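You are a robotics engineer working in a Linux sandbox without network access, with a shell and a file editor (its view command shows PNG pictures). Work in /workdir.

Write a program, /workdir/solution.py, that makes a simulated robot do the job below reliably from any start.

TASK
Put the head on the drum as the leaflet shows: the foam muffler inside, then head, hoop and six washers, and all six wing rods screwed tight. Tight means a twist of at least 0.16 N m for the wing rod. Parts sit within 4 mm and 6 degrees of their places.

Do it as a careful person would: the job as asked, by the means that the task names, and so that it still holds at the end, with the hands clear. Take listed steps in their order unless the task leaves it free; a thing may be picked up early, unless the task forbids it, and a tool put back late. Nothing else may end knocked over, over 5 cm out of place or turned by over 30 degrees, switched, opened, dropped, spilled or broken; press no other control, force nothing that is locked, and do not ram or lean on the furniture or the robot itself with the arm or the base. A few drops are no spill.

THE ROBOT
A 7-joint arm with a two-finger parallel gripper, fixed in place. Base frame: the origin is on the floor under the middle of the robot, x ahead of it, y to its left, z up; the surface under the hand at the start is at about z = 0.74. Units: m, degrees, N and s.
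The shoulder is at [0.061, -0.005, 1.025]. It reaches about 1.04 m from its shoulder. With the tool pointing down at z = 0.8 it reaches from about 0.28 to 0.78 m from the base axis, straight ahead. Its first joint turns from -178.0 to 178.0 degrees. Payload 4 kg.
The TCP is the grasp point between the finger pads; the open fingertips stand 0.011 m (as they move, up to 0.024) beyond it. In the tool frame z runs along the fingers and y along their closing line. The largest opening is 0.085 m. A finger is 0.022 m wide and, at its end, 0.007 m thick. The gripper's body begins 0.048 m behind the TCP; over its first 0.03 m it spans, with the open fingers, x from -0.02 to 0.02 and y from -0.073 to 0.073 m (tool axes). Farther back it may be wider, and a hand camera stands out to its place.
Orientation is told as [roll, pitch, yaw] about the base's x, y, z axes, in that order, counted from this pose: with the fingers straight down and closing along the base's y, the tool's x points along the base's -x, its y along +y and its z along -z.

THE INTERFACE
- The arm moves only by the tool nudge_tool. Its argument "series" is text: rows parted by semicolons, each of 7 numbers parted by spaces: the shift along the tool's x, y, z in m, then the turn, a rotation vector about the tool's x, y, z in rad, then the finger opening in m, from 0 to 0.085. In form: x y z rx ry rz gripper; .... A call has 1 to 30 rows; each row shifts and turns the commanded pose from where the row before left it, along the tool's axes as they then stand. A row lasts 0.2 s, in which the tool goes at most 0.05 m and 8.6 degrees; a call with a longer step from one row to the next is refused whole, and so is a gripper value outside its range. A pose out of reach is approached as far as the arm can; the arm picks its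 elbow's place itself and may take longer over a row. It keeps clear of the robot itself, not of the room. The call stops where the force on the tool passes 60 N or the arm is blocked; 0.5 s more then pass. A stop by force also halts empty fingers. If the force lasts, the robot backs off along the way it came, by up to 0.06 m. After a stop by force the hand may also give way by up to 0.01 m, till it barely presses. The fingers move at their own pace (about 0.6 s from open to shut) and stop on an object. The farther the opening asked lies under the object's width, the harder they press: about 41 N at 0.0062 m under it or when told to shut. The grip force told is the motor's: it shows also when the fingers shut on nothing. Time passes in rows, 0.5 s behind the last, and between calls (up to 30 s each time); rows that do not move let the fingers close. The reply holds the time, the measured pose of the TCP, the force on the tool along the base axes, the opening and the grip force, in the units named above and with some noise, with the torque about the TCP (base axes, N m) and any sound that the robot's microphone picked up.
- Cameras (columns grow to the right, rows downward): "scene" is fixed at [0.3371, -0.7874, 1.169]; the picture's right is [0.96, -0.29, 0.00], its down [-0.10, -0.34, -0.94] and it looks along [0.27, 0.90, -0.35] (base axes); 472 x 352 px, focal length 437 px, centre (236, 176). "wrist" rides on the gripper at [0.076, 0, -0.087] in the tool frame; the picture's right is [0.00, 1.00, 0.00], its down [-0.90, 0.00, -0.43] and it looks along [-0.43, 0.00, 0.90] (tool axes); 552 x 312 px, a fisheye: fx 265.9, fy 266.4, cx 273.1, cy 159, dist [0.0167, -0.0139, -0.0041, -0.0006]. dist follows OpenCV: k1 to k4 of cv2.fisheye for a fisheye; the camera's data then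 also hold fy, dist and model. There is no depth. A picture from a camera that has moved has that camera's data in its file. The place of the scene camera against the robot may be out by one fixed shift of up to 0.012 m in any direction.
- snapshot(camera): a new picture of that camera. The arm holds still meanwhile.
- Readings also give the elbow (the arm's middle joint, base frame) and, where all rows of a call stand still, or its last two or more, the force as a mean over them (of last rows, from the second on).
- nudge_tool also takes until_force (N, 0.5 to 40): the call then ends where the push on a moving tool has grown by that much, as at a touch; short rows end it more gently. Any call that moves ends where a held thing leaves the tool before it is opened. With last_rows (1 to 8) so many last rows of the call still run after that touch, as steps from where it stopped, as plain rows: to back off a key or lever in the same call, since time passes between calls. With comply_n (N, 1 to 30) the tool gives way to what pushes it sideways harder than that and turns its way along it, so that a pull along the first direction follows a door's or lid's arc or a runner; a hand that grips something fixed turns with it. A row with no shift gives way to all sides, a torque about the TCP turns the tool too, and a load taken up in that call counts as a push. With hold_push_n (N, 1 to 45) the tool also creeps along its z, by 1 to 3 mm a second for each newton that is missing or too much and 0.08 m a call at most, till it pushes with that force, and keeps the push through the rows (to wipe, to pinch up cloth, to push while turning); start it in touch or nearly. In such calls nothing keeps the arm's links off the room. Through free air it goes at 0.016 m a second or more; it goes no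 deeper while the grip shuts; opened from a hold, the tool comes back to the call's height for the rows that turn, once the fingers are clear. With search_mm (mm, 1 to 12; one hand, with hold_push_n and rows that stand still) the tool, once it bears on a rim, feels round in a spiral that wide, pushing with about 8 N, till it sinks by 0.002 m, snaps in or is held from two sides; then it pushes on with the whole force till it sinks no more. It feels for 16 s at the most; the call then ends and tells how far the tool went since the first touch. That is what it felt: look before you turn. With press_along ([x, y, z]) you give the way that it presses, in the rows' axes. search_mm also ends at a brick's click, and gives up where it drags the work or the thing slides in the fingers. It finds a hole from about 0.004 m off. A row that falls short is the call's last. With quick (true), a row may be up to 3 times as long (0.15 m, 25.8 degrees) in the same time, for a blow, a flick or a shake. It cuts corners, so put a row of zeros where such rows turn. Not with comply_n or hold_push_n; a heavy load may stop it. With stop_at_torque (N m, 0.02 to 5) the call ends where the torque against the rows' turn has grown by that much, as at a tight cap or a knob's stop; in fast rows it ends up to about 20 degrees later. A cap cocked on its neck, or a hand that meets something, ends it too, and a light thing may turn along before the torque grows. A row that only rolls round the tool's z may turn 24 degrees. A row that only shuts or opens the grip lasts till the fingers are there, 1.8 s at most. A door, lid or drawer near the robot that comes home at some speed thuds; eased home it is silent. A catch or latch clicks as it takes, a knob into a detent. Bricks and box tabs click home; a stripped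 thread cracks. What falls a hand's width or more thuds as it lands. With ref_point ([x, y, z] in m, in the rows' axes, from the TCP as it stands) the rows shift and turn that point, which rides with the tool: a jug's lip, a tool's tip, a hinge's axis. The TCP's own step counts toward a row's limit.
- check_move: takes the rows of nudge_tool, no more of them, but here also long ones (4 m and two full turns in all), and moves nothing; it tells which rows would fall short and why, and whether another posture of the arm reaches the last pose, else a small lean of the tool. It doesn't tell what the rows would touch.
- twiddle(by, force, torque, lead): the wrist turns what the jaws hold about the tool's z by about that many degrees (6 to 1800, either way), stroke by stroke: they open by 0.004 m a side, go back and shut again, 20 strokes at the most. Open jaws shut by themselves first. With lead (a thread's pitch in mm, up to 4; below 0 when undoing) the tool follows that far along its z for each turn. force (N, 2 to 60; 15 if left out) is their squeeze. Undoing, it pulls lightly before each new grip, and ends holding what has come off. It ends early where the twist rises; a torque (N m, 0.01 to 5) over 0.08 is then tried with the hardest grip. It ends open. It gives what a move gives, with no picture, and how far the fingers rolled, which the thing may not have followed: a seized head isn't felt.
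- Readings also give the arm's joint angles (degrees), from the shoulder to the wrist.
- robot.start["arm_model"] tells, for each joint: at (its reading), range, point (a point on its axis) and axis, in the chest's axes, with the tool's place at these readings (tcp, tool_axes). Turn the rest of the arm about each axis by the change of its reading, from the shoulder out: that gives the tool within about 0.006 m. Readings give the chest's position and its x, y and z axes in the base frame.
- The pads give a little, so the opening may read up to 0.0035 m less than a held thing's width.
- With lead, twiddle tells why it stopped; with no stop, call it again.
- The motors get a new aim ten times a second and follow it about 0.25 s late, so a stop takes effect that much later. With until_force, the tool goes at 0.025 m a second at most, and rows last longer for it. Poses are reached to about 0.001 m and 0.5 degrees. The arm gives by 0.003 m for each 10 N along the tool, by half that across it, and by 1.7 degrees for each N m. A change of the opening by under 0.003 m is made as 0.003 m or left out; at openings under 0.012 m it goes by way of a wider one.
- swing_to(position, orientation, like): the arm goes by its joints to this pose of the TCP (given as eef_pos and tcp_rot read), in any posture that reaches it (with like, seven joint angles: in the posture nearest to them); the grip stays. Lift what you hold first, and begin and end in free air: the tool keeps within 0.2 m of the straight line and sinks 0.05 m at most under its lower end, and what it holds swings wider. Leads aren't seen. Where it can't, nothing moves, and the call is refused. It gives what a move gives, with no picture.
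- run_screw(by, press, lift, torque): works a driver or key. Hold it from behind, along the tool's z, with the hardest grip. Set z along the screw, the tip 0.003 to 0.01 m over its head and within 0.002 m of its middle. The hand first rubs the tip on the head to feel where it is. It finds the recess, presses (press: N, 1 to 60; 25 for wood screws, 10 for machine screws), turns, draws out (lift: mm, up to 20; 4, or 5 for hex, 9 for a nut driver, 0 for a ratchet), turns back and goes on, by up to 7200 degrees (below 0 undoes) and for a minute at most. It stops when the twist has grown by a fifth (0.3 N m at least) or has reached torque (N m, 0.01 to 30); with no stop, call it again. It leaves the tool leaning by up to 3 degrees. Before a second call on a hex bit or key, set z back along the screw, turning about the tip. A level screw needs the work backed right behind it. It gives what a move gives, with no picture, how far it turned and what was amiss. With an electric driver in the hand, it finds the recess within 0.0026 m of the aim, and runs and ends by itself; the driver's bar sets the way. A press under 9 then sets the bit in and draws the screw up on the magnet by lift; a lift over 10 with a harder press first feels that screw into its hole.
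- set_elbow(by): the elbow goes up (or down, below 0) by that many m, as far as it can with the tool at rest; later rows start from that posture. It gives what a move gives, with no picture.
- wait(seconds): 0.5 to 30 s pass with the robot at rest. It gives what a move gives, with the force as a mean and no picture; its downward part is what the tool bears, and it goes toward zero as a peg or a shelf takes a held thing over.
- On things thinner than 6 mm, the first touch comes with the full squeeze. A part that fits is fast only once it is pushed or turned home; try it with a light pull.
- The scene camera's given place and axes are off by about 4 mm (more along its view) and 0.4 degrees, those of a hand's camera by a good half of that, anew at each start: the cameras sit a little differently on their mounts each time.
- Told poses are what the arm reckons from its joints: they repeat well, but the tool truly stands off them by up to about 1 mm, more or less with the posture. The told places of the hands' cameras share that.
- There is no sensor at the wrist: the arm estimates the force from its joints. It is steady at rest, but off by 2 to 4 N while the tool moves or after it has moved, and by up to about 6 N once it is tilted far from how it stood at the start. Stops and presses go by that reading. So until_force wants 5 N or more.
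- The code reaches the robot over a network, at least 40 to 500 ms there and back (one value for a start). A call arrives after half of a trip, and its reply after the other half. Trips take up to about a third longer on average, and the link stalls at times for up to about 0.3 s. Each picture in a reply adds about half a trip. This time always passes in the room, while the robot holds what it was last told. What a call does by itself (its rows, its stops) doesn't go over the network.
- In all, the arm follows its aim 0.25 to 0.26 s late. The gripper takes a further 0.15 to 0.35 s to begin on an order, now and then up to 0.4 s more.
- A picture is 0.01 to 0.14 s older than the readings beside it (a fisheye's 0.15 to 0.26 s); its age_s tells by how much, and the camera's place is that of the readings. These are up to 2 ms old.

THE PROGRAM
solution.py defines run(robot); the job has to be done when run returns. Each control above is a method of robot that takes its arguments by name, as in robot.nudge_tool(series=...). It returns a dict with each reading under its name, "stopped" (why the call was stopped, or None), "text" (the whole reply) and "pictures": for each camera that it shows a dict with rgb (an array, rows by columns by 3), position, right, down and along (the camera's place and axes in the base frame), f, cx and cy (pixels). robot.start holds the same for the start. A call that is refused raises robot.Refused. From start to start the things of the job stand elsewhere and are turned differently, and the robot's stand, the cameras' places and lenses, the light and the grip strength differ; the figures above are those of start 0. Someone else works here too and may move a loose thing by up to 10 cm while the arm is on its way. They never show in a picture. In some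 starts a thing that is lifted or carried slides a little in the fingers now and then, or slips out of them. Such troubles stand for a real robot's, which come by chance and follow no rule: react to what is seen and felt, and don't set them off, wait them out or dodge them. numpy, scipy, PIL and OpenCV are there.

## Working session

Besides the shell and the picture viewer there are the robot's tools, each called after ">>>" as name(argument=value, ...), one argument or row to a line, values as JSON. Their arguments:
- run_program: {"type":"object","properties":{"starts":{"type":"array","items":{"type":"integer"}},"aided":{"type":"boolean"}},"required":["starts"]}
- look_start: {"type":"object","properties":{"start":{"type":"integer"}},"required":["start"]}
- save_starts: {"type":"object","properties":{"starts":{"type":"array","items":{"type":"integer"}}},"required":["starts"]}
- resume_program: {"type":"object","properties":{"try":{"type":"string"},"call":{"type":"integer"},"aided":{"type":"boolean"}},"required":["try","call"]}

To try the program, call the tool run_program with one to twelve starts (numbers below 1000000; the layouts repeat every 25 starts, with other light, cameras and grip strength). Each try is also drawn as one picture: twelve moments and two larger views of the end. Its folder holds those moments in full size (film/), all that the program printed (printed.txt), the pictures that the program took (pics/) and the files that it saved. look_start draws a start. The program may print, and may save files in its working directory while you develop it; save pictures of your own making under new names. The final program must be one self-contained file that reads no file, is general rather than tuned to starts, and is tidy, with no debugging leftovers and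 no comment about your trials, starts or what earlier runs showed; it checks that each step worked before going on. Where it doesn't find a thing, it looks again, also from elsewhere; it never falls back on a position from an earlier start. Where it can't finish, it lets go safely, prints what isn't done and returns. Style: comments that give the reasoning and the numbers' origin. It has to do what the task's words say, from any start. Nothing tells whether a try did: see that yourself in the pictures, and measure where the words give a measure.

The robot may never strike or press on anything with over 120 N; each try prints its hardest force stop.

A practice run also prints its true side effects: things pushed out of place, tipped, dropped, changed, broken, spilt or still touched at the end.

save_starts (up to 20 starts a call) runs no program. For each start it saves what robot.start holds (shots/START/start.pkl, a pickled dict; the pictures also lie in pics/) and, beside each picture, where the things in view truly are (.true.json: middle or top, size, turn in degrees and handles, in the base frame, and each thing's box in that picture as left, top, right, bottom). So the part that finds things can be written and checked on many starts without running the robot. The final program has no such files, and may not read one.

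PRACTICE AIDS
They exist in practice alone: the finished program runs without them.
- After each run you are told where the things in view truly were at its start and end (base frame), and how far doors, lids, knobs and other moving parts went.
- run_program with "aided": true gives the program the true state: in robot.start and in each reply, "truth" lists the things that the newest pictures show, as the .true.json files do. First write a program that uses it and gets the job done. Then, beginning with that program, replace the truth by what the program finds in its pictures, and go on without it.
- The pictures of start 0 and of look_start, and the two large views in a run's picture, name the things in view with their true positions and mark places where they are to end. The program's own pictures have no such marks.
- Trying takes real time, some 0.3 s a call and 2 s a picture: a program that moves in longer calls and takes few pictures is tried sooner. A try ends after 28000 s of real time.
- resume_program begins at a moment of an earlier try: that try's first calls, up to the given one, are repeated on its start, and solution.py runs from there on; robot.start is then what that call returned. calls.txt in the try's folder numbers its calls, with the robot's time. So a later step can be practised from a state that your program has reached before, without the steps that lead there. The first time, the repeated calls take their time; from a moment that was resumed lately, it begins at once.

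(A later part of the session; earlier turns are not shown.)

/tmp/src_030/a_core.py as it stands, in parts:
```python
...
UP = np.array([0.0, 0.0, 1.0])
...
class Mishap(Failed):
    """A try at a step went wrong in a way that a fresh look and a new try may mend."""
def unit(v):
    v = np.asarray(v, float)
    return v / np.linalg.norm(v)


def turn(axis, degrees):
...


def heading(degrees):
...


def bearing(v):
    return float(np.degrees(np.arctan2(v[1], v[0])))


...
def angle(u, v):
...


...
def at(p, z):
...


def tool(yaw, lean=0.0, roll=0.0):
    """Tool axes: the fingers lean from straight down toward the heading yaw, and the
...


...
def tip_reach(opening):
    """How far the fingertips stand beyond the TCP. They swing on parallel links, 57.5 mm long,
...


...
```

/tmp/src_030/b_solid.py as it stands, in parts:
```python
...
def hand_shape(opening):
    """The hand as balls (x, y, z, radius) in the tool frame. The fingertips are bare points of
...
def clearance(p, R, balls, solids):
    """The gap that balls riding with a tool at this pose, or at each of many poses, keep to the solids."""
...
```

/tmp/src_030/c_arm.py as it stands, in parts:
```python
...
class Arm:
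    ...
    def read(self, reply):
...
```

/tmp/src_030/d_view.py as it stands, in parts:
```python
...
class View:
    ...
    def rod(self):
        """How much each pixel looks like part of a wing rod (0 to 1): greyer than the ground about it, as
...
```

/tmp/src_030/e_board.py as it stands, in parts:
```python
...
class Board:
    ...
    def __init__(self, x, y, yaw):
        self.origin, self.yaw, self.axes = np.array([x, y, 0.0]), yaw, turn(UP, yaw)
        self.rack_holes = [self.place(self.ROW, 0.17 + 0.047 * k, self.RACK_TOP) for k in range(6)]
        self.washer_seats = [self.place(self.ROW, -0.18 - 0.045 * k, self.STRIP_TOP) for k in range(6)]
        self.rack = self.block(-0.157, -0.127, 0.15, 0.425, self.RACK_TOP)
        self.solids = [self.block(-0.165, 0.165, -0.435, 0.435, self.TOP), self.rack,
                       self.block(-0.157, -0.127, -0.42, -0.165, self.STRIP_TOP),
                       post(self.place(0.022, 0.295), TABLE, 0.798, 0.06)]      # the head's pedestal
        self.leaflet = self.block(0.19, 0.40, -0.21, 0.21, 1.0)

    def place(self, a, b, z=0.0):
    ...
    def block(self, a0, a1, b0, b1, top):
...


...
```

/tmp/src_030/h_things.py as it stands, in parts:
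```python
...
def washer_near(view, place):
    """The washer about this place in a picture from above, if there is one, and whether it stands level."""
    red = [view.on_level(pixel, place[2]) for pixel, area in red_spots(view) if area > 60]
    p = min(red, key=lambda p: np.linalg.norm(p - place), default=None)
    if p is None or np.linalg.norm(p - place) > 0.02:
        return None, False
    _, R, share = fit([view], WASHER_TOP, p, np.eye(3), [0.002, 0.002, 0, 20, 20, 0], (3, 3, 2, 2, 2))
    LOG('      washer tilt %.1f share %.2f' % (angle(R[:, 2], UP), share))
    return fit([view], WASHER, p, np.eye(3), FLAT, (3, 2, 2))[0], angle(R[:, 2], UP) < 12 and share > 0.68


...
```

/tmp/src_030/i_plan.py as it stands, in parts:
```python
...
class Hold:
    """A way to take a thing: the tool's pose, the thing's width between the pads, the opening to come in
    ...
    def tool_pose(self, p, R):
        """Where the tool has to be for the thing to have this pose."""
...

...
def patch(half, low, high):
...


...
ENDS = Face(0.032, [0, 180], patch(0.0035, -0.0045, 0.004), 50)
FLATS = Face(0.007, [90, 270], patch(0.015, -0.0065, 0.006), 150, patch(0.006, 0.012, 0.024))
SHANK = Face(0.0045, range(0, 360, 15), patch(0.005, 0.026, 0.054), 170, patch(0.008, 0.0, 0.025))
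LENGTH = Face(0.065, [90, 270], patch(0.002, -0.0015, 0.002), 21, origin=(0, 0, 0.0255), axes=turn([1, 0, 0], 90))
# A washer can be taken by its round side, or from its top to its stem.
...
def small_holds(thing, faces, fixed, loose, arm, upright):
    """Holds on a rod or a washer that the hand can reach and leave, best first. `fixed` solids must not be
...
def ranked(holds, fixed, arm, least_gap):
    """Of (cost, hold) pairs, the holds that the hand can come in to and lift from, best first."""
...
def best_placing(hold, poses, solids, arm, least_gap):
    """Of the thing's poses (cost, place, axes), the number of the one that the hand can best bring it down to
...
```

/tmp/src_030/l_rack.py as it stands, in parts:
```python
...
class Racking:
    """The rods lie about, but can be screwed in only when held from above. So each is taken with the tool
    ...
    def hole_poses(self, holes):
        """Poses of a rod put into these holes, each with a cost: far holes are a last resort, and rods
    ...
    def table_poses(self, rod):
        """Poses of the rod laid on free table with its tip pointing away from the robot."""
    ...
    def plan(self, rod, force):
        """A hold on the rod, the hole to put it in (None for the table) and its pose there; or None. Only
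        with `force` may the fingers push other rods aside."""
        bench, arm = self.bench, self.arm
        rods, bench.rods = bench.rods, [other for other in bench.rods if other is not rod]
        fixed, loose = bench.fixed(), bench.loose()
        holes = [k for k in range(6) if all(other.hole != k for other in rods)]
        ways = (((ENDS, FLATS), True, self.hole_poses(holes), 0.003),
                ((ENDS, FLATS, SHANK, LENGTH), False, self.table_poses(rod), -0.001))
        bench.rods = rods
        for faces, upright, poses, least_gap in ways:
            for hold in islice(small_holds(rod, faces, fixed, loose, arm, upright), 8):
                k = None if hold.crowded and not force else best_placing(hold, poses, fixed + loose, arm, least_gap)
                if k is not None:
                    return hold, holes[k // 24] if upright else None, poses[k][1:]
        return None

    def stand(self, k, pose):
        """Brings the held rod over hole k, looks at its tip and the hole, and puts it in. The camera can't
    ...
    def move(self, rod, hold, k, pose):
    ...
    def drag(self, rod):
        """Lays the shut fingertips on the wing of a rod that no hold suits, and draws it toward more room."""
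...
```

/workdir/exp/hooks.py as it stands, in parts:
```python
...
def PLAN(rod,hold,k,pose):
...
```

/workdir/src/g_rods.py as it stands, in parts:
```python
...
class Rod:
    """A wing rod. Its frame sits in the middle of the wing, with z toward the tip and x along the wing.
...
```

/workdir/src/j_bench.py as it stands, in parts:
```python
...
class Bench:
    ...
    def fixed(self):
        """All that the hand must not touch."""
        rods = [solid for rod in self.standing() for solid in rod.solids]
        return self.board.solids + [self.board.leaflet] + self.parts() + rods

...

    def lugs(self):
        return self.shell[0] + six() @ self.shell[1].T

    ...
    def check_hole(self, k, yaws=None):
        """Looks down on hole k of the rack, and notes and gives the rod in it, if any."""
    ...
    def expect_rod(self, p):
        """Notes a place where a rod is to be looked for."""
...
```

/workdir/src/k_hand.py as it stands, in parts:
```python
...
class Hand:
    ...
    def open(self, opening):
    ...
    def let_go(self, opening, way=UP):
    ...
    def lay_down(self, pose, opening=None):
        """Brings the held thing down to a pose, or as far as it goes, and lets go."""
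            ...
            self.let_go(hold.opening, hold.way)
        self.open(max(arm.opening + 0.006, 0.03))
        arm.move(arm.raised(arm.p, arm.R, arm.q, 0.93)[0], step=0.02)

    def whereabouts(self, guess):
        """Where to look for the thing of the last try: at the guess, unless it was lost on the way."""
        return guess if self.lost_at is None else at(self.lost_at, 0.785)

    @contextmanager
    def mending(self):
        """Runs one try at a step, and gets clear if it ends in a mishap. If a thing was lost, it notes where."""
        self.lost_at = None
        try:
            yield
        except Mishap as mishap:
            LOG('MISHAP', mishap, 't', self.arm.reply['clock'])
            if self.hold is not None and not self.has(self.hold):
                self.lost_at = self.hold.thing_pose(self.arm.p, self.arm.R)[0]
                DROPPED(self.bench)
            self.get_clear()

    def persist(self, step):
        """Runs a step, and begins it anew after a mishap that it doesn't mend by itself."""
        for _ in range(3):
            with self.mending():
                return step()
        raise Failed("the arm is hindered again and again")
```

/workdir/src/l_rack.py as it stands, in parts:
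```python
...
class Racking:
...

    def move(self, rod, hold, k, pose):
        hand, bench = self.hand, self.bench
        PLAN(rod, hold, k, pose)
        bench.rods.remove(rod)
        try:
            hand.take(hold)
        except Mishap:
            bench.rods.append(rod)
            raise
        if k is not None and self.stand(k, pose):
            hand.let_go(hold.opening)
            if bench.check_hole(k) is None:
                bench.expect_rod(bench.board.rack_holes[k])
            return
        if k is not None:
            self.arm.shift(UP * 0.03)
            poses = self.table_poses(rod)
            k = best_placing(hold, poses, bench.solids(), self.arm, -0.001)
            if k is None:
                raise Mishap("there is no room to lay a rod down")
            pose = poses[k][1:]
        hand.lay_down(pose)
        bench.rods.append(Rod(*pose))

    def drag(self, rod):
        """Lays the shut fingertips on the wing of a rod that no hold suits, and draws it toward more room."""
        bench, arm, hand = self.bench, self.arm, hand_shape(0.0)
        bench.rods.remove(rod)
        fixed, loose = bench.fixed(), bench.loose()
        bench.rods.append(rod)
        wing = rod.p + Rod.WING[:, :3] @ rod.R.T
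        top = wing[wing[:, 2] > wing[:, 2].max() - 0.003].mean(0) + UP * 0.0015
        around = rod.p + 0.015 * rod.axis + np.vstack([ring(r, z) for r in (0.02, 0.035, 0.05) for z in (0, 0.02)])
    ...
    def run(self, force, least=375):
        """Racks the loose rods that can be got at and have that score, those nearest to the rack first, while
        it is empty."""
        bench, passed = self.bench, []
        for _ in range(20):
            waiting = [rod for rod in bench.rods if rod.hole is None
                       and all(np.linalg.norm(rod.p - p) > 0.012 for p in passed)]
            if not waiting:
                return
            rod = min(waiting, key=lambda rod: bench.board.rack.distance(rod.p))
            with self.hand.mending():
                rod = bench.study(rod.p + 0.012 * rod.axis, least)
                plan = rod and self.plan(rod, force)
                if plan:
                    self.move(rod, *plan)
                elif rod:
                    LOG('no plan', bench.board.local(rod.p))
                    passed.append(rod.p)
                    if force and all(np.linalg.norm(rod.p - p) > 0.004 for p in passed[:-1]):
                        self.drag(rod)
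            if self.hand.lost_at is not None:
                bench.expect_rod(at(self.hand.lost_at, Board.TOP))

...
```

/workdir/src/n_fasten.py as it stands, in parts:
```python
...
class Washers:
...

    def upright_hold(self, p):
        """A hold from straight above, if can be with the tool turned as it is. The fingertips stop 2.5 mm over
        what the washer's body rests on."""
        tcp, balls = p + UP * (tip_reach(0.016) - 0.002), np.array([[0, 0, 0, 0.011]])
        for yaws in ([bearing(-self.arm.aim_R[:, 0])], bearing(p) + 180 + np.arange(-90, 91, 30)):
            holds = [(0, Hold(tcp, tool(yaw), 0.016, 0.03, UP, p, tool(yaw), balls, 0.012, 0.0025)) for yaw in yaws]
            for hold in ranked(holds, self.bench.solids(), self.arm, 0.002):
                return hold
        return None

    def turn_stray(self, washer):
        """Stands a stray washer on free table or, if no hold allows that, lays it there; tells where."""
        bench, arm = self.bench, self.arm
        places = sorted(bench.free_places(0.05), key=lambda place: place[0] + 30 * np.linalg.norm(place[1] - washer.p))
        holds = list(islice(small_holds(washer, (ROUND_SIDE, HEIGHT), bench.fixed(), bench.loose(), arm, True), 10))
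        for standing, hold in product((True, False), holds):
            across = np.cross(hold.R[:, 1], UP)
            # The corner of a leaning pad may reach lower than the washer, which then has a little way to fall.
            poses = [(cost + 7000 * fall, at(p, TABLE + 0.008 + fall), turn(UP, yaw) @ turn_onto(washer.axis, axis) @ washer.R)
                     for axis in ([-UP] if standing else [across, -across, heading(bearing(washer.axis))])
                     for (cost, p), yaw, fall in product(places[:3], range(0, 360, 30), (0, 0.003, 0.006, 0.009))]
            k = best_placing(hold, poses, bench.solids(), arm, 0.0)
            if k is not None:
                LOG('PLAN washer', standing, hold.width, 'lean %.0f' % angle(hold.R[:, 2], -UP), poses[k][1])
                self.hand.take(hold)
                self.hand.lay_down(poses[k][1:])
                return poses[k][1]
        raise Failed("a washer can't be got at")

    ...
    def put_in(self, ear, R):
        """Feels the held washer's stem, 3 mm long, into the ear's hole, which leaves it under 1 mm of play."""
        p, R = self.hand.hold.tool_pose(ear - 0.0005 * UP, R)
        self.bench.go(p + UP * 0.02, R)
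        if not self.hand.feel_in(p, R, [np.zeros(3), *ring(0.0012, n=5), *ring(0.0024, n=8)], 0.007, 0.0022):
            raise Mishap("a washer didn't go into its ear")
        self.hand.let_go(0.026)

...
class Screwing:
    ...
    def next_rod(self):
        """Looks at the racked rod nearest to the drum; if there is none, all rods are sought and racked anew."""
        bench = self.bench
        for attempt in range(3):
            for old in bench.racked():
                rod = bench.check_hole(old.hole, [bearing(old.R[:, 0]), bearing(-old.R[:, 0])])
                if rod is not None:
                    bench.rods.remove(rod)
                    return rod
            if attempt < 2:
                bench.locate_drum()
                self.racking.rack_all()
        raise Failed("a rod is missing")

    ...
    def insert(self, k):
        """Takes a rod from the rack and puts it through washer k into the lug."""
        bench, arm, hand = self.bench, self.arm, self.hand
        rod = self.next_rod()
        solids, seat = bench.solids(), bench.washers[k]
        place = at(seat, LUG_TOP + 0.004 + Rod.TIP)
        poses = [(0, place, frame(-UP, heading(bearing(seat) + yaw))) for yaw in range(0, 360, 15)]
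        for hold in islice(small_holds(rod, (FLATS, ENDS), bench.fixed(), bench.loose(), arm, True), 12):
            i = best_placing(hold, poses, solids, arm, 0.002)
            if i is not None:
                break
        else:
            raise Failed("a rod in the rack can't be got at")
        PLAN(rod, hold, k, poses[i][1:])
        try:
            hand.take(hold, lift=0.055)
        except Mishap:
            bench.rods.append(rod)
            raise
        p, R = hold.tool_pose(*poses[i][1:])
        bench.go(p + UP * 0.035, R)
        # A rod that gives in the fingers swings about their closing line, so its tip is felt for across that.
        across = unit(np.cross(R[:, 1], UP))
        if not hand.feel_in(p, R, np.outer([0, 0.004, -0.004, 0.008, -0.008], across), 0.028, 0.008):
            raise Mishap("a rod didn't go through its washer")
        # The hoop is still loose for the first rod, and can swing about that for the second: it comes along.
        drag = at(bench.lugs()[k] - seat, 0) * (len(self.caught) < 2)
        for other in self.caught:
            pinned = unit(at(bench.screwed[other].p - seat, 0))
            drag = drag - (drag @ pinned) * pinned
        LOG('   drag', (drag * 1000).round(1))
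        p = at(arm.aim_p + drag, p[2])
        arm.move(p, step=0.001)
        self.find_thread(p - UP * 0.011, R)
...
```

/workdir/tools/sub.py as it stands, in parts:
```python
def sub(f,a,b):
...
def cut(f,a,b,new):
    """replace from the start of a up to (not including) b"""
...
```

```bash
cd /workdir && grep -h "^   shut" runs/028_*/log.txt runs/030_*/log.txt | grep -o "op 0.01[4-9][0-9]* 1[0-9]\.\|op 0.01[4-9][0-9]* [5-9]\." | cut -d' ' -f2 | sort | uniq -c | tr '\n' ';'; grep -n "leaflet" src/*.py tools/*.py exp/*.py; cat > /tmp/e2.py <<'EOF'
exec(open('/workdir/tools/sub.py').read())
sub('src/e_board.py',"""        self.leaflet = self.block(0.19, 0.40, -0.21, 0.21, 1.0)
""","""        # The leaflet; and all beyond the table's back and ends, where there are walls and shelves.
        self.surroundings = [self.block(0.19, 0.40, -0.21, 0.21, 1.0), self.block(0.39, 0.7, -1, 1, 1.7),
                             self.block(-0.3, 0.7, 0.67, 1, 1.7), self.block(-0.3, 0.7, -1, -0.72, 1.7)]
""")
sub('src/j_bench.py',"[self.board.leaflet]","self.board.surroundings")
sub('src/i_plan.py',"patch(0.005, 0.026, 0.054), 170,","patch(0.005, 0.026, 0.054), 250,")
sub('src/i_plan.py',"patch(0.002, -0.0015, 0.002), 21,","patch(0.002, -0.0015, 0.002), 24,")
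sub('src/h_things.py',"angle(R[:, 2], UP) < 12 and share > 0.68","angle(R[:, 2], UP) < 8 and share > 0.72")
cut('src/n_fasten.py',"    def upright_hold(self, p):","    def turn_stray(",'''    def upright_hold(self, p):
        """A hold from straight above, if can be with the tool turned as it is. The fingertips stop 2.5 mm over
        what the washer's body rests on. By a wall the pads take it near their edge, and must not take the wall."""
        tcp, balls = p + UP * (tip_reach(0.016) - 0.002), np.array([[0, 0, 0, 0.011]])
        solids, shutting = self.bench.solids(), np.vstack([hand_shape(opening) for opening in (0.016, 0.02, 0.024)])
        for yaws in ([bearing(-self.arm.aim_R[:, 0])], bearing(p) + 180 + np.arange(-90, 91, 30)):
            holds = [(5000 * abs(shift), Hold(tcp + shift * heading(yaw), tool(yaw), 0.016, 0.03, UP, p, tool(yaw),
                                              balls, squeeze=0.012, slack=0.0018))
                     for yaw, shift in product(yaws, (0, 0.007, -0.007))]
            for hold in ranked(holds, solids, self.arm, 0.002):
                if clearance(hold.p, hold.R, shutting, solids) > 0.0005:
                    return hold
        return None

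''')
sub('src/n_fasten.py',"""        p, R = self.hand.hold.tool_pose(ear - 0.0005 * UP, R)
""","""        if R @ self.hand.hold.inner_p @ unit(at(ear - self.bench.hoop[0], 0)) > 0.003:
            R = turn(UP, 180) @ R       # it is at the pads' edge, and they would come down on the hoop
        p, R = self.hand.hold.tool_pose(ear - 0.0005 * UP, R)
""")
sub('src/n_fasten.py',"""            raise Mishap("a rod didn't go through its washer")
""","""            self.racking.put_down(rod, rod.hole, (rod.p + UP * (Rod.TIP - Rod.COLLAR - Racking.DEPTH), rod.R))
            raise Mishap("a rod didn't go through its washer")
""")
cut('src/l_rack.py',"    def move(self, rod, hold, k, pose):","    def drag(",'''    def put_down(self, rod, k, pose):
        """Stands the held rod in hole k. If there is none, or it isn't found, the rod is laid on the table."""
        hand, bench, hold = self.hand, self.bench, self.hand.hold
        if k is not None and self.stand(k, pose):
            hand.let_go(hold.opening)
            if bench.check_hole(k) is None:
                bench.expect_rod(bench.board.rack_holes[k])
            return
        if k is not None:
            self.arm.shift(UP * 0.045)
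            poses = self.table_poses(rod)
            k = best_placing(hold, poses, bench.solids(), self.arm, -0.001)
            if k is None:
                raise Mishap("there is no room to lay a rod down")
            pose = poses[k][1:]
        hand.lay_down(pose)
        bench.rods.append(Rod(*pose))

    def take(self, rod, hold, lift=0.07):
        """Takes a rod, which from then on is no longer in the way."""
        self.bench.rods.remove(rod)
        try:
            self.hand.take(hold, lift)
        except Mishap:
            self.bench.rods.append(rod)
            raise

''')
sub('src/l_rack.py',"""                    self.move(rod, *plan)
""","""                    PLAN(rod, *plan)
                    self.take(rod, plan[0])
                    self.put_down(rod, *plan[1:])
""")
sub('src/n_fasten.py',"""        try:
            hand.take(hold, lift=0.055)
        except Mishap:
            bench.rods.append(rod)
            raise
""","""        bench.rods.append(rod)
        self.racking.take(rod, hold, lift=0.055)
""")
EOF
python3 /tmp/e2.py; grep -n "racking\.\|\.move(rod" src/m_parts.py exp/*.py; sed -n 55,101p src/b_solid.py | head -5; sed -n 1,52p src/b_solid.py
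```

```text
      1 0.015;      4 0.0151;     21 0.0152;      2 0.0153;      2 0.0154;     14 0.0155;     15 0.0156;      8 0.0157;      4 0.0158;     16 0.0159;     25 0.016;     13 0.0161;      1 0.0163;      1 0.0183;src/e_board.py:19:        self.leaflet = self.block(0.19, 0.40, -0.21, 0.21, 1.0)
src/j_bench.py:55:        return self.board.solids + [self.board.leaflet] + self.parts() + rods
exp/e14.py:5:    S=B.solids+[B.leaflet,post(B.place(.035,0),.75,.83,.13)]
src/m_parts.py:74:                    self.racking.run(force=True)      # rods may lie where the hand has to go
exp/j1.py:7:            rod=b.study(rod.p+.012*rod.axis,375); plan=rod and racking.plan(rod,False)
exp/j1.py:8:            if plan: racking.move(rod,*plan)
exp/j1.py:52:        step('rack'); racking.rack_all(); home=b.shell[0]
exp/k3.py:7:        STEP(b,'standing'); hand.persist(racking.rack_all)
        self.tree, self.radius, self.centre = cKDTree(points), radius, points.mean(0)
        self.reach = np.linalg.norm(points - self.centre, axis=1).max() + radius

    def distance(self, points):
        return np.minimum(self.tree.query(points, distance_upper_bound=0.08)[0], 0.08) - self.radius


# ---------------------------------------------------------------------------- solids

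class Box:
    def __init__(self, centre, axes, half):
        self.centre, self.axes, self.half = np.array(centre), axes, np.array(half)
        self.reach = np.linalg.norm(half)

    def distance(self, points):
        d = np.abs((points - self.centre) @ self.axes) - self.half
        return np.linalg.norm(np.maximum(d, 0), axis=-1) + np.minimum(d.max(-1), 0)

    def entry(self, eye, rays):
        """How far along each ray from the eye the box begins; 9 where the ray misses it."""
        start, way = (eye - self.centre) @ self.axes, rays @ self.axes + 1e-12
        a, b = (-self.half - start) / way, (self.half - start) / way
        enter = np.minimum(a, b).max(-1)
        return np.where((enter < np.maximum(a, b).min(-1)) & (enter > 0), enter, 9.0)


class Cylinder:
    """From one end's middle to the other's; with a bore it is a tube."""

    def __init__(self, a, b, radius, bore=None):
        self.centre, self.axis = (a + b) / 2, unit(b - a)
        self.half, self.radius, self.bore = np.linalg.norm(b - a) / 2, radius, bore
        self.reach = np.hypot(self.half, radius)

    def distance(self, points):
        v = points - self.centre
        h = v @ self.axis
        r = np.sqrt(np.maximum((v * v).sum(-1) - h * h, 0))
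        across = r - self.radius if self.bore is None else np.maximum(r - self.radius, self.bore - r)
        along = np.abs(h) - self.half
        return np.hypot(np.maximum(across, 0), np.maximum(along, 0)) + np.minimum(np.maximum(across, along), 0)

    def entry(self, eye, rays):
        """How far along each ray from the eye the cylinder begins; 9 where the ray misses it."""
        axes = frame(self.axis, [0.6, 0.7, 0.1])
        start, way = (eye - self.centre) @ axes, rays @ axes + 1e-12
        flat = (way[..., :2] ** 2).sum(-1)
        nearest = -(way[..., :2] @ start[:2]) / flat
        chord = nearest ** 2 - (start[:2] @ start[:2] - self.radius ** 2) / flat
        a, b = (-self.half - start[2]) / way[..., 2], (self.half - start[2]) / way[..., 2]
        enter = np.maximum(nearest - np.sqrt(np.abs(chord)), np.minimum(a, b))
        leave = np.minimum(nearest + np.sqrt(np.abs(chord)), np.maximum(a, b))
        return np.where((chord > 0) & (enter < leave) & (enter > 0), enter, 9.0)


class Heap:
    """A shapeless thing, as a cloud of balls."""
```

```bash
cd /workdir && cat src/m_parts.py
```

```text
# ---------------------------------------------------------------------------- muffler, head and hoop

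class BigParts:
    """Each step looks at its part, ends if that is in place, and else moves it and looks again."""

    def __init__(self, hand, racking):
        self.hand, self.racking, self.bench, self.arm = hand, racking, hand.bench, hand.arm
        self.home = None        # where the drum stood before it was drawn nearer

    def off_centre(self, p):
        return at(p - self.bench.shell[0], 0)

    def muffler_in(self):
        bench = self.bench
        guess = bench.muffler and bench.muffler[0]
        for _ in range(10):
            with self.hand.mending():
                bench.locate_shell()
                bench.locate_muffler(guess)
                p, R = bench.muffler
                # The ring leaves it 2.5 mm all round; standing on the ring, it would lean by 6 degrees.
                if np.linalg.norm(self.off_centre(p)) < 0.0035 and angle(R[:, 2], UP) < 4 \
                        and p[2] < SHELL_FLOOR + 0.034:
                    return
                guess = p
                guess = self.move_muffler(p, R)
            guess = self.hand.whereabouts(guess)
        raise Failed("the muffler is not in its ring")

    def move_muffler(self, p, R):
        """Stands the muffler in its ring or, if no hold allows that, puts it on the table; tells where."""
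        bench, arm = self.bench, self.arm
        bench.muffler = None
        solids = bench.solids()
        if angle(R[:, 2], UP) < 5:
            R = np.eye(3)
        holds = ranked(muffler_holds(p, R), solids, arm, 0.002)
        # Each place is 2 or 3 mm too low, so that the muffler surely touches.
        upright = [frame(end * UP, heading(yaw)) for end in (1, -1) for yaw in range(0, 360, 15)]
        level = turn_onto(R[:, 2], at(R[:, 2], 0) + 1e-6) @ R
        places = bench.free_places(0.07)
        in_ring = [(0, at(bench.shell[0], SHELL_FLOOR + 0.0275), axes) for axes in upright]
        standing = [(cost, at(place, TABLE + 0.028), axes) for cost, place in places for axes in upright[::2]]
        lying = [(cost, at(place, TABLE + 0.026), turn(UP, bearing(place) + yaw - bearing(level[:, 2])) @ level)
                 for cost, place in places for yaw in (60, 120, 240, 300)]
        for poses in (in_ring, standing, lying):
            for hold in holds[:48]:
                k = best_placing(hold, poses, solids, arm, 0.004)
                if k is not None:
                    LOG('PLAN muffler', 'ring' if poses is in_ring else 'stand' if poses is standing else 'lay', 'lean %.0f' % angle(hold.R[:, 2], -UP), hold.width)
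                    self.hand.take(hold)
                    self.hand.lay_down(poses[k][1:])
                    return poses[k][1]
        raise Failed("the muffler can't be got at")

    def head_on(self):
        bench, guess = self.bench, self.bench.head[0]
        for _ in range(8):
            with self.hand.mending():
                p, R = bench.head = bench.locate(HEAD, guess)
                guess = p
                if np.linalg.norm(self.off_centre(p)) < 0.15:
                    bench.locate_shell()
                off = np.linalg.norm(self.off_centre(p))
                if off < 0.003 and p[2] < FILM_TOP + 0.003 and angle(R[:, 2], UP) < 2:
                    return
                if off < 0.05:
                    self.shove_head(p)
                elif self.move_head(p, R):
                    guess = at(bench.shell[0], FILM_TOP)
                else:
                    self.racking.run(force=True)      # rods may lie where the hand has to go
            guess = self.hand.whereabouts(guess)
        raise Failed("the head is not on the shell")

    def move_head(self, p, R):
        """Hooks the far side of the head's ring over the shell's rim, with the finger under its near side
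        between two lugs, and draws that finger out. False if the head can't be got at."""
        bench, arm, hand = self.bench, self.arm, self.hand
        head, bench.head = bench.head, None
        solids = bench.solids()
        for hold in ranked(head_holds(p, R), solids, arm, -0.001)[:10]:
            poses = []
            for gap, aside in product(range(30, 360, 60), (-13, 0, 13)):
                ahead = bench.shell[1] @ heading(gap + aside)
                swing = angle(ahead, at(hold.R[:, 2], 0))       # a wide one would make the wrist turn the head over
                if swing < 50:
                    poses.append((0.3 * swing + 0.5 * abs(aside), at(bench.shell[0], FILM_TOP + 0.013) + 0.003 * ahead,
                                  turn(np.cross(UP, ahead), 7) @ frame(UP, np.cross(UP, ahead))))
            k = best_placing(hold, poses, solids, arm, -0.006)
            if k is not None:
                break
        else:
            bench.head = head
            return False
        LOG('PLAN head az %.0f dip %.0f to %.0f' % (bearing(hold.R[:, 2]) - bench.board.yaw, 90 - angle(hold.R[:, 2], -UP), bearing(poses[k][2][:, 0]) - bench.board.yaw))
        hand.take(hold, lift=0.13)
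        p, R = hold.tool_pose(*poses[k][1:])
        arm.move(arm.aim_p, turn_onto(hold.R[:, 2], at(hold.R[:, 2], 0)) @ hold.R, twist=4)
        bench.go(p + UP * 0.03, R)
        hand.check()
        back = -unit(at(R[:, 2], 0))
        arm.follow([(p, R), (p + 0.003 * back, R)], step=0.004)
        ST(arm, 'head down')
        arm.set_grip(0.026)
        arm.shift(-R[:, 2] * 0.03, step=0.004)
        hand.let_go(0.026, unit(UP + 0.4 * back))
        return True

    def shove_head(self, p):
        """Pushes a head that lies on the rim toward the middle, with both fingertips, till it drops on."""
        bench, arm = self.bench, self.arm
        inward = -unit(self.off_centre(p))
        arm.grip = 0.04
        for lean in (0, 15, 30):
            for side in (0, 180):
                R = turn(np.cross(p, UP), lean) @ tool(bearing(inward) + side)
                tip = at(bench.shell[0], 0.8215 + 0.011 * np.sin(np.radians(lean))) - 0.115 * inward
                end = tip - R[:, 2] * tip_reach(arm.grip)
                start = end - inward * (np.linalg.norm(self.off_centre(p)) + 0.012)
                if arm.reaches(start + UP * 0.04, R):
                    bench.go(start + UP * 0.04, R)
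                    arm.move(start, step=0.005, until_force=6)
                    arm.move(end, step=0.002, until_force=5)
                    ST(arm, 'shoved')
                    arm.follow([(arm.aim_p - 0.004 * inward, R), (arm.aim_p - 0.004 * inward + UP * 0.05, R)], step=0.01)
                    return
        raise Failed("the head's edge is out of reach")

    def hoop_on(self):
        bench, guess = self.bench, self.bench.hoop[0]
        for _ in range(8):
            with self.hand.mending():
                p, R = bench.hoop = bench.locate(HOOP, guess)
                guess = p
                miss = np.linalg.norm((bench.ears() - bench.lugs())[:, :2], axis=1).max()
                LOG('hoop miss %.1f' % (miss * 1000))
                # The first two rods will draw its ears the last few millimetres over the lugs.
                if miss < 0.007 and abs(p[2] - EAR_TOP) < 0.003 and angle(R[:, 2], UP) < 1.2:
                    return
                self.move_hoop(p, R)
                guess = at(bench.shell[0], EAR_TOP)
            guess = self.hand.whereabouts(guess)
        raise Failed("the hoop is not on the head")

    def move_hoop(self, p, R):
        """Hooks the hoop's far side over the head's ring, draws it back and lowers the near side. A hoop that
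        is on the head too far for a deep grip is not lifted, but slid round and pressed down."""
        bench, arm, hand = self.bench, self.arm, self.hand
        bench.hoop = None
        solids, (centre, axes) = bench.solids(), bench.shell
        on_head = np.linalg.norm(self.off_centre(p)) < 0.1
        for hold in ranked(hoop_holds(p, R, FILM_TOP if on_head else TABLE), solids, arm, -0.001):
            lifted, poses = hold.width > 0.005, []
            for k in range(1 if on_head else 6):
                level = axes @ turn(UP, 60 * k)
                ahead = unit(at(centre - hold.tool_pose(centre, level)[0], 0))
                # With its droop of a degree, the near side's skirt is just over the ring, the far side's 8 mm down it.
                poses.append((0, at(centre, EAR_TOP + 0.01), turn(np.cross(UP, ahead), 1.3) @ level) if lifted else
                             (0, at(centre, EAR_TOP + 0.002), level))
            k = best_placing(hold, poses, solids, arm, -0.001)
            if k is not None:
                break
        else:
            raise Failed("the hoop can't be got at")
        p, R = hold.tool_pose(*poses[k][1:])
        ahead = unit(at(centre - p, 0))
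        LOG('PLAN hoop', hold.width, on_head)
        if lifted:
            hand.take(hold, lift=0.05 if on_head else 0.12)
            bench.go(p + 0.003 * ahead + UP * 0.04, R)
            hand.check()
            TRUE_HELD(bench, hold, 'hoop')
            arm.move(p + 0.003 * ahead + UP * 0.02, step=0.012)
            arm.refine()
            arm.follow([(p + 0.003 * ahead, R), (p - 0.0025 * ahead, R)], step=0.003)
        else:
            hand.grip(hold)
            arm.move(p, R, step=0.002, twist=1.5)
        arm.shift(-UP * 0.018, step=0.002, until_force=5)
        ST(arm, 'hoop down')
        arm.move(at(p, arm.p[2] + 0.0005), step=0.002)
        hand.let_go(0.02)

    def draw_drum(self):
        """Draws the drum toward the shoulder by a lug, till the tool can stand upright over every lug."""
        bench, arm = self.bench, self.arm
        for _ in range(6):
            with self.hand.mending():
                bench.locate_shell()
                centre = bench.shell[0]
                self.home = centre if self.home is None else self.home
                bench.head = at(centre, FILM_TOP), np.eye(3)
                inward = unit(at(arm.kin.points[1] - centre, 0))
                far = max(bench.lugs(), key=lambda lug: -lug @ inward)
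                need = next(d for d in np.arange(0, 0.3, 0.005)
                            if arm.reaches(at(far + d * inward, 0.925), tool(bearing(far) + 180)))
                LOG('draw need', need)
                if need == 0:
                    return
                outward = unit(max(bench.lugs(), key=lambda lug: lug @ inward) - centre)
                R = tool(bearing(-outward), 10, 180)
                p = at(centre + 0.123 * outward, 0.792) - R[:, 2] * tip_reach(0.016)
                self.hand.grip(Hold(p, R, 0.016, 0.036, -R[:, 2], p, R, np.zeros((0, 4))))
                self.hand.hold = None       # it is not to be lifted, whatever happens
                # The drum takes about 8 N to slide, lags 4 mm behind the tool, and turns a little.
                arm.shift(inward * (need + 0.015), step=0.01)
                ST(arm, 'drawn')
                arm.shift(-inward * 0.003)
                self.hand.let_go(0.03, -R[:, 2])
                bench.shell = centre + inward * need, bench.shell[1]
                bench.head = at(bench.shell[0], FILM_TOP), np.eye(3)
        raise Failed("the far lugs are out of reach")

    def drum_back(self):
        bench = self.bench
        for _ in range(4):
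            bench.locate_drum()
            if np.linalg.norm(self.off_centre(self.home)) < 0.015:
                return
            self.push_drum_to(self.home)
        raise Failed("the drum is not back in its place")

    def push_drum_to(self, place):
        """Pushes the drum from inside the hoop's far wall, so that it trails straight behind the fingers."""
        bench, arm = self.bench, self.arm
        ahead = unit(self.off_centre(place))
        arm.set_grip(0)
        for lean, side in product((10, 15, 20, 25, 30), (90, -90)):
            R = tool(bearing(ahead), lean, side)
            # The shut fingertips are 14 mm thick, and go 3 mm over the film.
            tip = UP * (FILM_TOP + 0.003 + 0.007 * np.sin(np.radians(lean))) - R[:, 2] * tip_reach(0)
            start, end = at(bench.shell[0], 0) + 0.085 * ahead + tip, at(place, 0) + 0.099 * ahead + tip
            if arm.reaches(end + UP * 0.05, R) and arm.reaches(end, R):
                bench.go(start + UP * 0.04, R)
                arm.move(start, step=0.005, until_force=6)
                arm.move(end, step=0.008)
                ST(arm, 'pushed')
                arm.follow([(end - 0.012 * ahead, R), (end - 0.012 * ahead + UP * 0.07, R)], step=0.012)
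                return
```

```bash
cd /workdir && cat > /tmp/e3.py <<'EOF'
exec(open('/workdir/tools/sub.py').read())
sub('src/j_bench.py',"""    def lugs(self):
""","""    def apart_from(self, rod):
        \"\"\"The fixed and the loose solids without this rod.\"\"\"
        rods, self.rods = self.rods, [other for other in self.rods if other is not rod]
        solids, self.rods = (self.fixed(), self.loose()), rods
        return solids

    def lugs(self):
""")
sub('src/l_rack.py',"""        rods, bench.rods = bench.rods, [other for other in bench.rods if other is not rod]
        fixed, loose = bench.fixed(), bench.loose()
        holes = [k for k in range(6) if all(other.hole != k for other in rods)]
        ways = (((ENDS, FLATS), True, self.hole_poses(holes), 0.003),
                ((ENDS, FLATS, SHANK, LENGTH), False, self.table_poses(rod), -0.001))
        bench.rods = rods
""","""        fixed, loose = bench.apart_from(rod)
        holes = [k for k in range(6) if all(other.hole != k for other in bench.rods)]
        bench.rods.remove(rod)
        ways = (((ENDS, FLATS), True, self.hole_poses(holes), 0.003),
                ((ENDS, FLATS, SHANK, LENGTH), False, self.table_poses(rod), -0.001))
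        bench.rods.append(rod)
""")
EOF
cat > /tmp/e3.py <<'EOF'
exec(open('/workdir/tools/sub.py').read())
sub('src/j_bench.py',"""    def lugs(self):
""","""    @contextmanager
    def without(self, rod):
        \"\"\"Leaves a rod out of the solids for a while, to plan what is to be done with it.\"\"\"
        self.rods.remove(rod)
        try:
            yield
        finally:
            self.rods.append(rod)

    def lugs(self):
""")
sub('src/l_rack.py',"""        rods, bench.rods = bench.rods, [other for other in bench.rods if other is not rod]
        fixed, loose = bench.fixed(), bench.loose()
        holes = [k for k in range(6) if all(other.hole != k for other in rods)]
        ways = (((ENDS, FLATS), True, self.hole_poses(holes), 0.003),
                ((ENDS, FLATS, SHANK, LENGTH), False, self.table_poses(rod), -0.001))
        bench.rods = rods
""","""        holes = [k for k in range(6) if all(other.hole != k for other in bench.rods)]
        with bench.without(rod):
            fixed, loose = bench.fixed(), bench.loose()
            ways = (((ENDS, FLATS), True, self.hole_poses(holes), 0.003),
                    ((ENDS, FLATS, SHANK, LENGTH), False, self.table_poses(rod), -0.001))
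""")
sub('src/l_rack.py',"""        bench.rods.remove(rod)
        fixed, loose = bench.fixed(), bench.loose()
        bench.rods.append(rod)
""","""        with bench.without(rod):
            fixed, loose = bench.fixed(), bench.loose()
""")
cut('src/l_rack.py',"    def take(self, rod, hold, lift=0.07):","    def drag(",'''    def take(self, rod, hold, lift=0.07):
        with self.bench.without(rod):
            self.hand.take(hold, lift)
        self.bench.rods.remove(rod)

''')
sub('src/n_fasten.py',"""                if rod is not None:
                    bench.rods.remove(rod)
                    return rod
""","""                if rod is not None:
                    return rod
""")
sub('src/n_fasten.py',"""        solids, seat = bench.solids(), bench.washers[k]
""","""        with bench.without(rod):
            fixed, loose, seat = bench.fixed(), bench.loose(), bench.washers[k]
""")
sub('src/n_fasten.py',"""small_holds(rod, (FLATS, ENDS), bench.fixed(), bench.loose(), arm, True), 12):
            i = best_placing(hold, poses, solids, arm, 0.002)
""","""small_holds(rod, (FLATS, ENDS), fixed, loose, arm, True), 12):
            i = best_placing(hold, poses, fixed + loose, arm, 0.002)
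""")
sub('src/n_fasten.py',"""        bench.rods.append(rod)
        self.racking.take""","""        self.racking.take""")
EOF
python3 /tmp/e3.py; tools/mk.sh full; python3 tools/lint.py; cat tools/lint.py | head -30; ls exp tools
```

```text
unused globals ['LAYOUT', 'run']
unused attrs [('Arm', 'direct'), ('Arm', 'pose'), ('Face', 'covered')]
import ast,sys,builtins,symtable,re
f=sys.argv[1] if len(sys.argv)>1 else '/workdir/solution.py'
src=open(f).read(); tree=ast.parse(src); top=symtable.symtable(src,f,'exec')
G={s.get_name() for s in top.get_symbols() if s.is_assigned() or s.is_imported() or s.is_namespace()}|set(dir(builtins))
used=set()
def walk(t):
    for s in t.get_symbols():
        if s.is_referenced() and (s.is_global() or t is top):
            used.add(s.get_name())
            if s.get_name() not in G: print('undefined',s.get_name(),'in',t.get_name())
    for c in t.get_children(): walk(c)
walk(top)
print('unused globals',sorted(G-used-set(dir(builtins))))
attrs={}
for c in [n for n in ast.walk(tree) if isinstance(n,ast.ClassDef)]:
    a=attrs[c.name]=set()
    for n in ast.walk(c):
        if isinstance(n,ast.FunctionDef): a.add(n.name)
        if isinstance(n,ast.Attribute) and isinstance(n.ctx,ast.Store) and getattr(n.value,'id','')=='self': a.add(n.attr)
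    for n in c.body:
        if isinstance(n,ast.Assign): a|={x.id for t in n.targets for x in ast.walk(t) if isinstance(x,ast.Name)}
    for n in ast.walk(c):
        if isinstance(n,ast.Attribute) and getattr(n.value,'id','')=='self' and n.attr not in a: print('self.',n.attr,c.name,n.lineno)
kinds=dict(bench='Bench',arm='Arm',hand='Hand',hold='Hold',view='View',board='Board',rod='Rod',racking='Racking',kin='Kinematics',Rod='Rod',Board='Board',washer='Washer',Washer='Washer')
seen=set()
for n in ast.walk(tree):
    if isinstance(n,ast.Attribute):
        seen.add(n.attr) if isinstance(n.ctx,ast.Load) else 0
        o=getattr(n.value,'id',None) or getattr(n.value,'attr',None)
        if o in kinds and kinds[o] in attrs and n.attr not in attrs[kinds[o]]: print(o,'.',n.attr,n.lineno)
exp:
base.py
dev.py
e1.py
e10.py
e11.py
e12.py
e13.py
e14.py
e2.py
e3.py
e4.py
e5.py
e6.py
e7.py
e8.py
e9.py
full.py
hooks.py
j1.py
k1.py
k2.py
k3.py
k4.py
r1.py

tools:
ins.py
lib.py
lint.py
mk.sh
mock.py
mont.py
p.sh
rodbench.py
rods.py
show.py
sub.py
sum.py
truths.py
```

```bash
cd /workdir && wc -l src/*.py exp/hooks.py && cat tools/mk.sh && tools/mk.sh full && python3 tools/lint.py | tail -5 && cat exp/hooks.py
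```

```text
   187 src/a_core.py
   101 src/b_solid.py
   218 src/c_arm.py
   157 src/d_view.py
    62 src/e_board.py
   149 src/f_fit.py
   150 src/g_rods.py
   214 src/h_things.py
   190 src/i_plan.py
   346 src/j_bench.py
   127 src/k_hand.py
   173 src/l_rack.py
   242 src/m_parts.py
   316 src/n_fasten.py
    33 src/o_run.py
    88 exp/hooks.py
  2753 total
#!/bin/bash
cd /workdir; cat src/*.py exp/hooks.py exp/$1.py > solution.py; python3 -m py_compile solution.py
unused globals ['LAYOUT', 'run']
unused attrs [('Arm', 'pose'), ('Arm', 'direct'), ('Face', 'covered')]

import pickle,time as _t
np.set_printoptions(precision=4, suppress=True, linewidth=200)
def LOG(*x):
    with open('log.txt','a') as f: print(*x,file=f)
def ST(a,tag=''):
    LOG('  ',tag,'| p',a.p,'err',((a.p-a.aim_p)*1000).round(1),'F',a.force,'op',a.opening,a.reply['grasp_force'],'q',a.q.round().astype(int),'t',a.reply['clock'], ('STOP '+a.stopped[:70]) if a.stopped else '', a.reply.get('sound',''))
NS=[0]; TRUTH=[]; LIMIT=[3600]
def KEEP(b,rep):
    a=b.arm; NS[0]+=1
    if a.reply['clock']>LIMIT[0]: raise KeyError('watchdog')
    pickle.dump(dict(pic=rep['pictures']['wrist'],p=a.p,R=a.R,q=a.q,truth=rep.get('truth'),opening=a.opening,mount=b.mount,gain=b.gain,
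        board=b.board and (*b.board.origin[:2],b.board.yaw),shell=b.shell,head=b.head,hoop=b.hoop,muffler=b.muffler,t=a.reply['clock']),open('shot_%03d.pkl'%NS[0],'wb'))
    TRUTH.append(rep.get('truth') or [])
def TRUE(name,near=None,n=1):
    ts=[t for T in TRUTH[:-n-1:-1] for t in T if name in t['name']]
    if not ts: return None
    return ts[0] if near is None else min(ts,key=lambda t:round(float(np.linalg.norm(np.array(t['centre'])-near)),3))
def SHOW(b,tag,rods=None):
    LOG(tag,'shot',NS[0],'t',b.arm.reply['clock'],'cpu %.0f'%_t.process_time())
    for rod in (b.rods if rods is None else rods)+REJ:
        c=rod.p+rod.axis*.0255; t=TRUE('rod',c,3 if rods is not None else 25)
        if any(rod is r for r in REJ) and rod.share<.3: continue
        LOG('     ','REJ' if any(rod is r for r in REJ) else 'rod',(b.board.local(c)*1000).round().astype(int),'hole',rod.hole,'tilt %.0f m %.0f s %.2f'%(angle(-rod.axis,UP),rod.merit,rod.share),
            t and 'err %s tilt %d yaw %.0f'%(((c-t['centre'])*1000).round(1),t['tilt'],wrap(bearing(rod.R[:,0])-t['yaw'],180)))
    REJ.clear()
REJ=[]
def REJECT(rod,ok):
    if not ok: REJ.append(rod)
def PLAN(rod,hold,k,pose):
    p,R=hold.tool_pose(*pose)
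    LOG('PLAN w',hold.width,'lean %.0f theta %.0f cam %.1f'%(angle(hold.R[:,2],-UP),angle(hold.R[:,2],rod.axis),hold.R[:,0]@rod.axis),'way',hold.way.round(1),'inner',hold.inner_p,'hole',k,'heading %.0f'%(bearing(R[:,2])),'crowded'*int(hold.crowded),'cpu %.0f'%_t.process_time())
def TRUE_ROD(b,hold):
    rod=Rod(*hold.thing_pose(b.arm.p,b.arm.R)); c=rod.p+rod.axis*.0255; t=TRUE('rod',c)
    if t: LOG('      in hand shot',NS[0],'true-model',((t['centre']-c)*1000).round(1),'tilt %d/%.0f'%(t['tilt'],angle(-rod.axis,UP)))
MID=dict(head=-.0065,hoop=.001,muffler=0,washer=-.0015,shell=-.021)
def CMP(name,p,R,n=1,period=60):
    c=p+MID[name]*(R[:,2] if name!='washer' else UP); t=TRUE(name,c,n)
    return t and 'true-model %s tilt %s/%.1f yaw %.1f'%(((t['centre']-c)*1000).round(1),t.get('tilt'),angle(R[:,2],UP),wrap(t.get('yaw',0)+90-bearing(R[:,0]),period))
def TRUE_HELD(b,hold,name,snap=True):
    if 'truth' not in b.robot.start: return
    if snap: b.picture()
    LOG('      in hand shot',NS[0],name,CMP(name,*hold.thing_pose(b.arm.p,b.arm.R)))
def ROUND(b,shape,pose,views):
    name={DRUM:'hoop',SHELL:'shell',HOOP:'hoop',HEAD:'head'}[shape]
    p,R,share=fit(views,shape,*pose,FREE,(4,3,2,2))
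    LOG('  located',name,'shot',NS[0],b.board.local(pose[0]),CMP(name,*pose,2),'| free %.2f'%share,((p-pose[0])*1000).round(1),'tilt %.1f'%angle(R[:,2],UP))
def MUFF(b,pose): LOG('  muffler shot',NS[0],b.board.local(pose[0]),'off centre',((pose[0]-b.shell[0])*1000).round(1),CMP('muffler',*pose,3))
def EARLOG(b,k,p,share,ear):
    t=TRUE('hoop'); e=None
    if t: e=min(np.array(t['centre'])+six()@turn(UP,t['yaw']+90).T,key=lambda e:np.linalg.norm(e-p))
    w=TRUE('washer',p)
    LOG('  ear',k,'shot',NS[0],'bare' if ear is None else 'washer-ear %s'%((p-ear)*1000).round(1)[:2],'%.2f'%share,'true ear-model',t and ((e-p)*1000).round(1)[:2],w and np.linalg.norm(w['centre']-p)<.03 and ('true washer',((w['centre']-p)*1000).round(1),w['tilt']))
def LUGLOG(b,near,far,c,s):
    t=TRUE('shell')
    LOG('  lugs shot',NS[0],'%.2f %.2f'%(c,s),'near',((near-b.lugs()[3])*1000).round(1),'far',((far-b.lugs()[0])*1000).round(1),'dist %.1f'%(np.linalg.norm(far-near)*1000),t and ('true-model',((t['centre']-(near+far)/2)*1000).round(1)[:2],round(wrap(t['yaw']+90-bearing(far-near),60),1)))
def WINGLOG(b,k,rod):
    old=b.screwed[k]; t=TRUE('rod',old.p); s=TRUE('shell')
    LOG('  wing',k,'shot',NS[0],rod and 'moved %s %.0f'%(((rod.p-old.p)*1000).round(1)[:2],wrap(bearing(rod.R[:,0])-bearing(old.R[:,0]),180)),t and ('true',((t['centre']-(rod or old).p)*1000).round(1)[:2],t['centre'][2],t['tilt']),s and ('shell',s['centre'],s['yaw']))
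def DROPPED(b):
    rep=b.robot.snapshot(camera='scene'); LOG('   DROPPED',b.arm.p,[(t['name'],t['centre'],t.get('tilt')) for t in rep.get('truth',[])])
def LAYOUT(robot):
    import json
    mine=sorted(tuple(t['centre']) for t in robot.start.get('truth',[]))
    def score(n):
        th=[t['centre'] for c in ('wrist','scene') for t in json.load(open('/workdir/shots/%d/pics/000_%s.true.json'%(n,c)))['things']]
        return sum(min(np.linalg.norm(np.array(th)-m,axis=1))<.002 for m in mine)
    return max(range(25),key=score) if mine else None
def WASHLOG(p): LOG('  washer shot',NS[0],CMP('washer',p,np.eye(3)))
def ROWS(a,end,leeway,detour):
    up=a.kin.with_elbow_up(end)
    if leeway>25 or np.abs(up-a.q)[3:].max()>25 or (abs(M_[1][2])>25 and len(ELB)<12):
        if abs(M_[1][2])>25: ELB.append(1)
        LOG('   rows',leeway,detour,'gave',M_[1].round(),'plan',end.round(),'elbow',a.q.round(),'plan',up.round(),'%.1fs'%(a.reply['clock']-M_[0]))
ELB=[]
def NOWAY(a,p,R,solids):
    LOG('   NOWAY',a.q.round(),p,[g.round() for g in a.postures(p,R)])
    try: pickle.dump(dict(q=a.q,aim=(a.aim_p,a.aim_R),p=p,R=R,load=a.load,grip=a.grip,solids=[(type(s).__name__,s.__dict__) for s in solids]),open('noway_%d.pkl'%NS[0],'wb'))
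    except Exception: pass
M_=[0,0]
def MARK(a): M_[:]=a.reply['clock'],a.q
def SWUNG(a,goal): LOG("   SWING %s -> %s %.0fs goal %s" % (M_[1].round(), a.q.round(), a.reply['clock'] - M_[0], goal.round()))
def TWIST(a,b): LOG('      twist',a,b); return abs(a-b)
def STRAY(b,w):
    t=TRUE('washer',w.p,3); LOG('  stray shot',NS[0],b.board.local(w.p),'tilt %.0f'%angle(w.axis,-UP),t and ('true',((t['centre']-w.p-.0015*w.axis)*1000).round(1),t['tilt']))
def STEP(b,n): LOG('=====',n,'t',b.arm.reply['clock'],'cpu %.0f'%_t.process_time())
def TRACE(b):
    import traceback; LOG(traceback.format_exc()); STEP(b,'FAILED')
```

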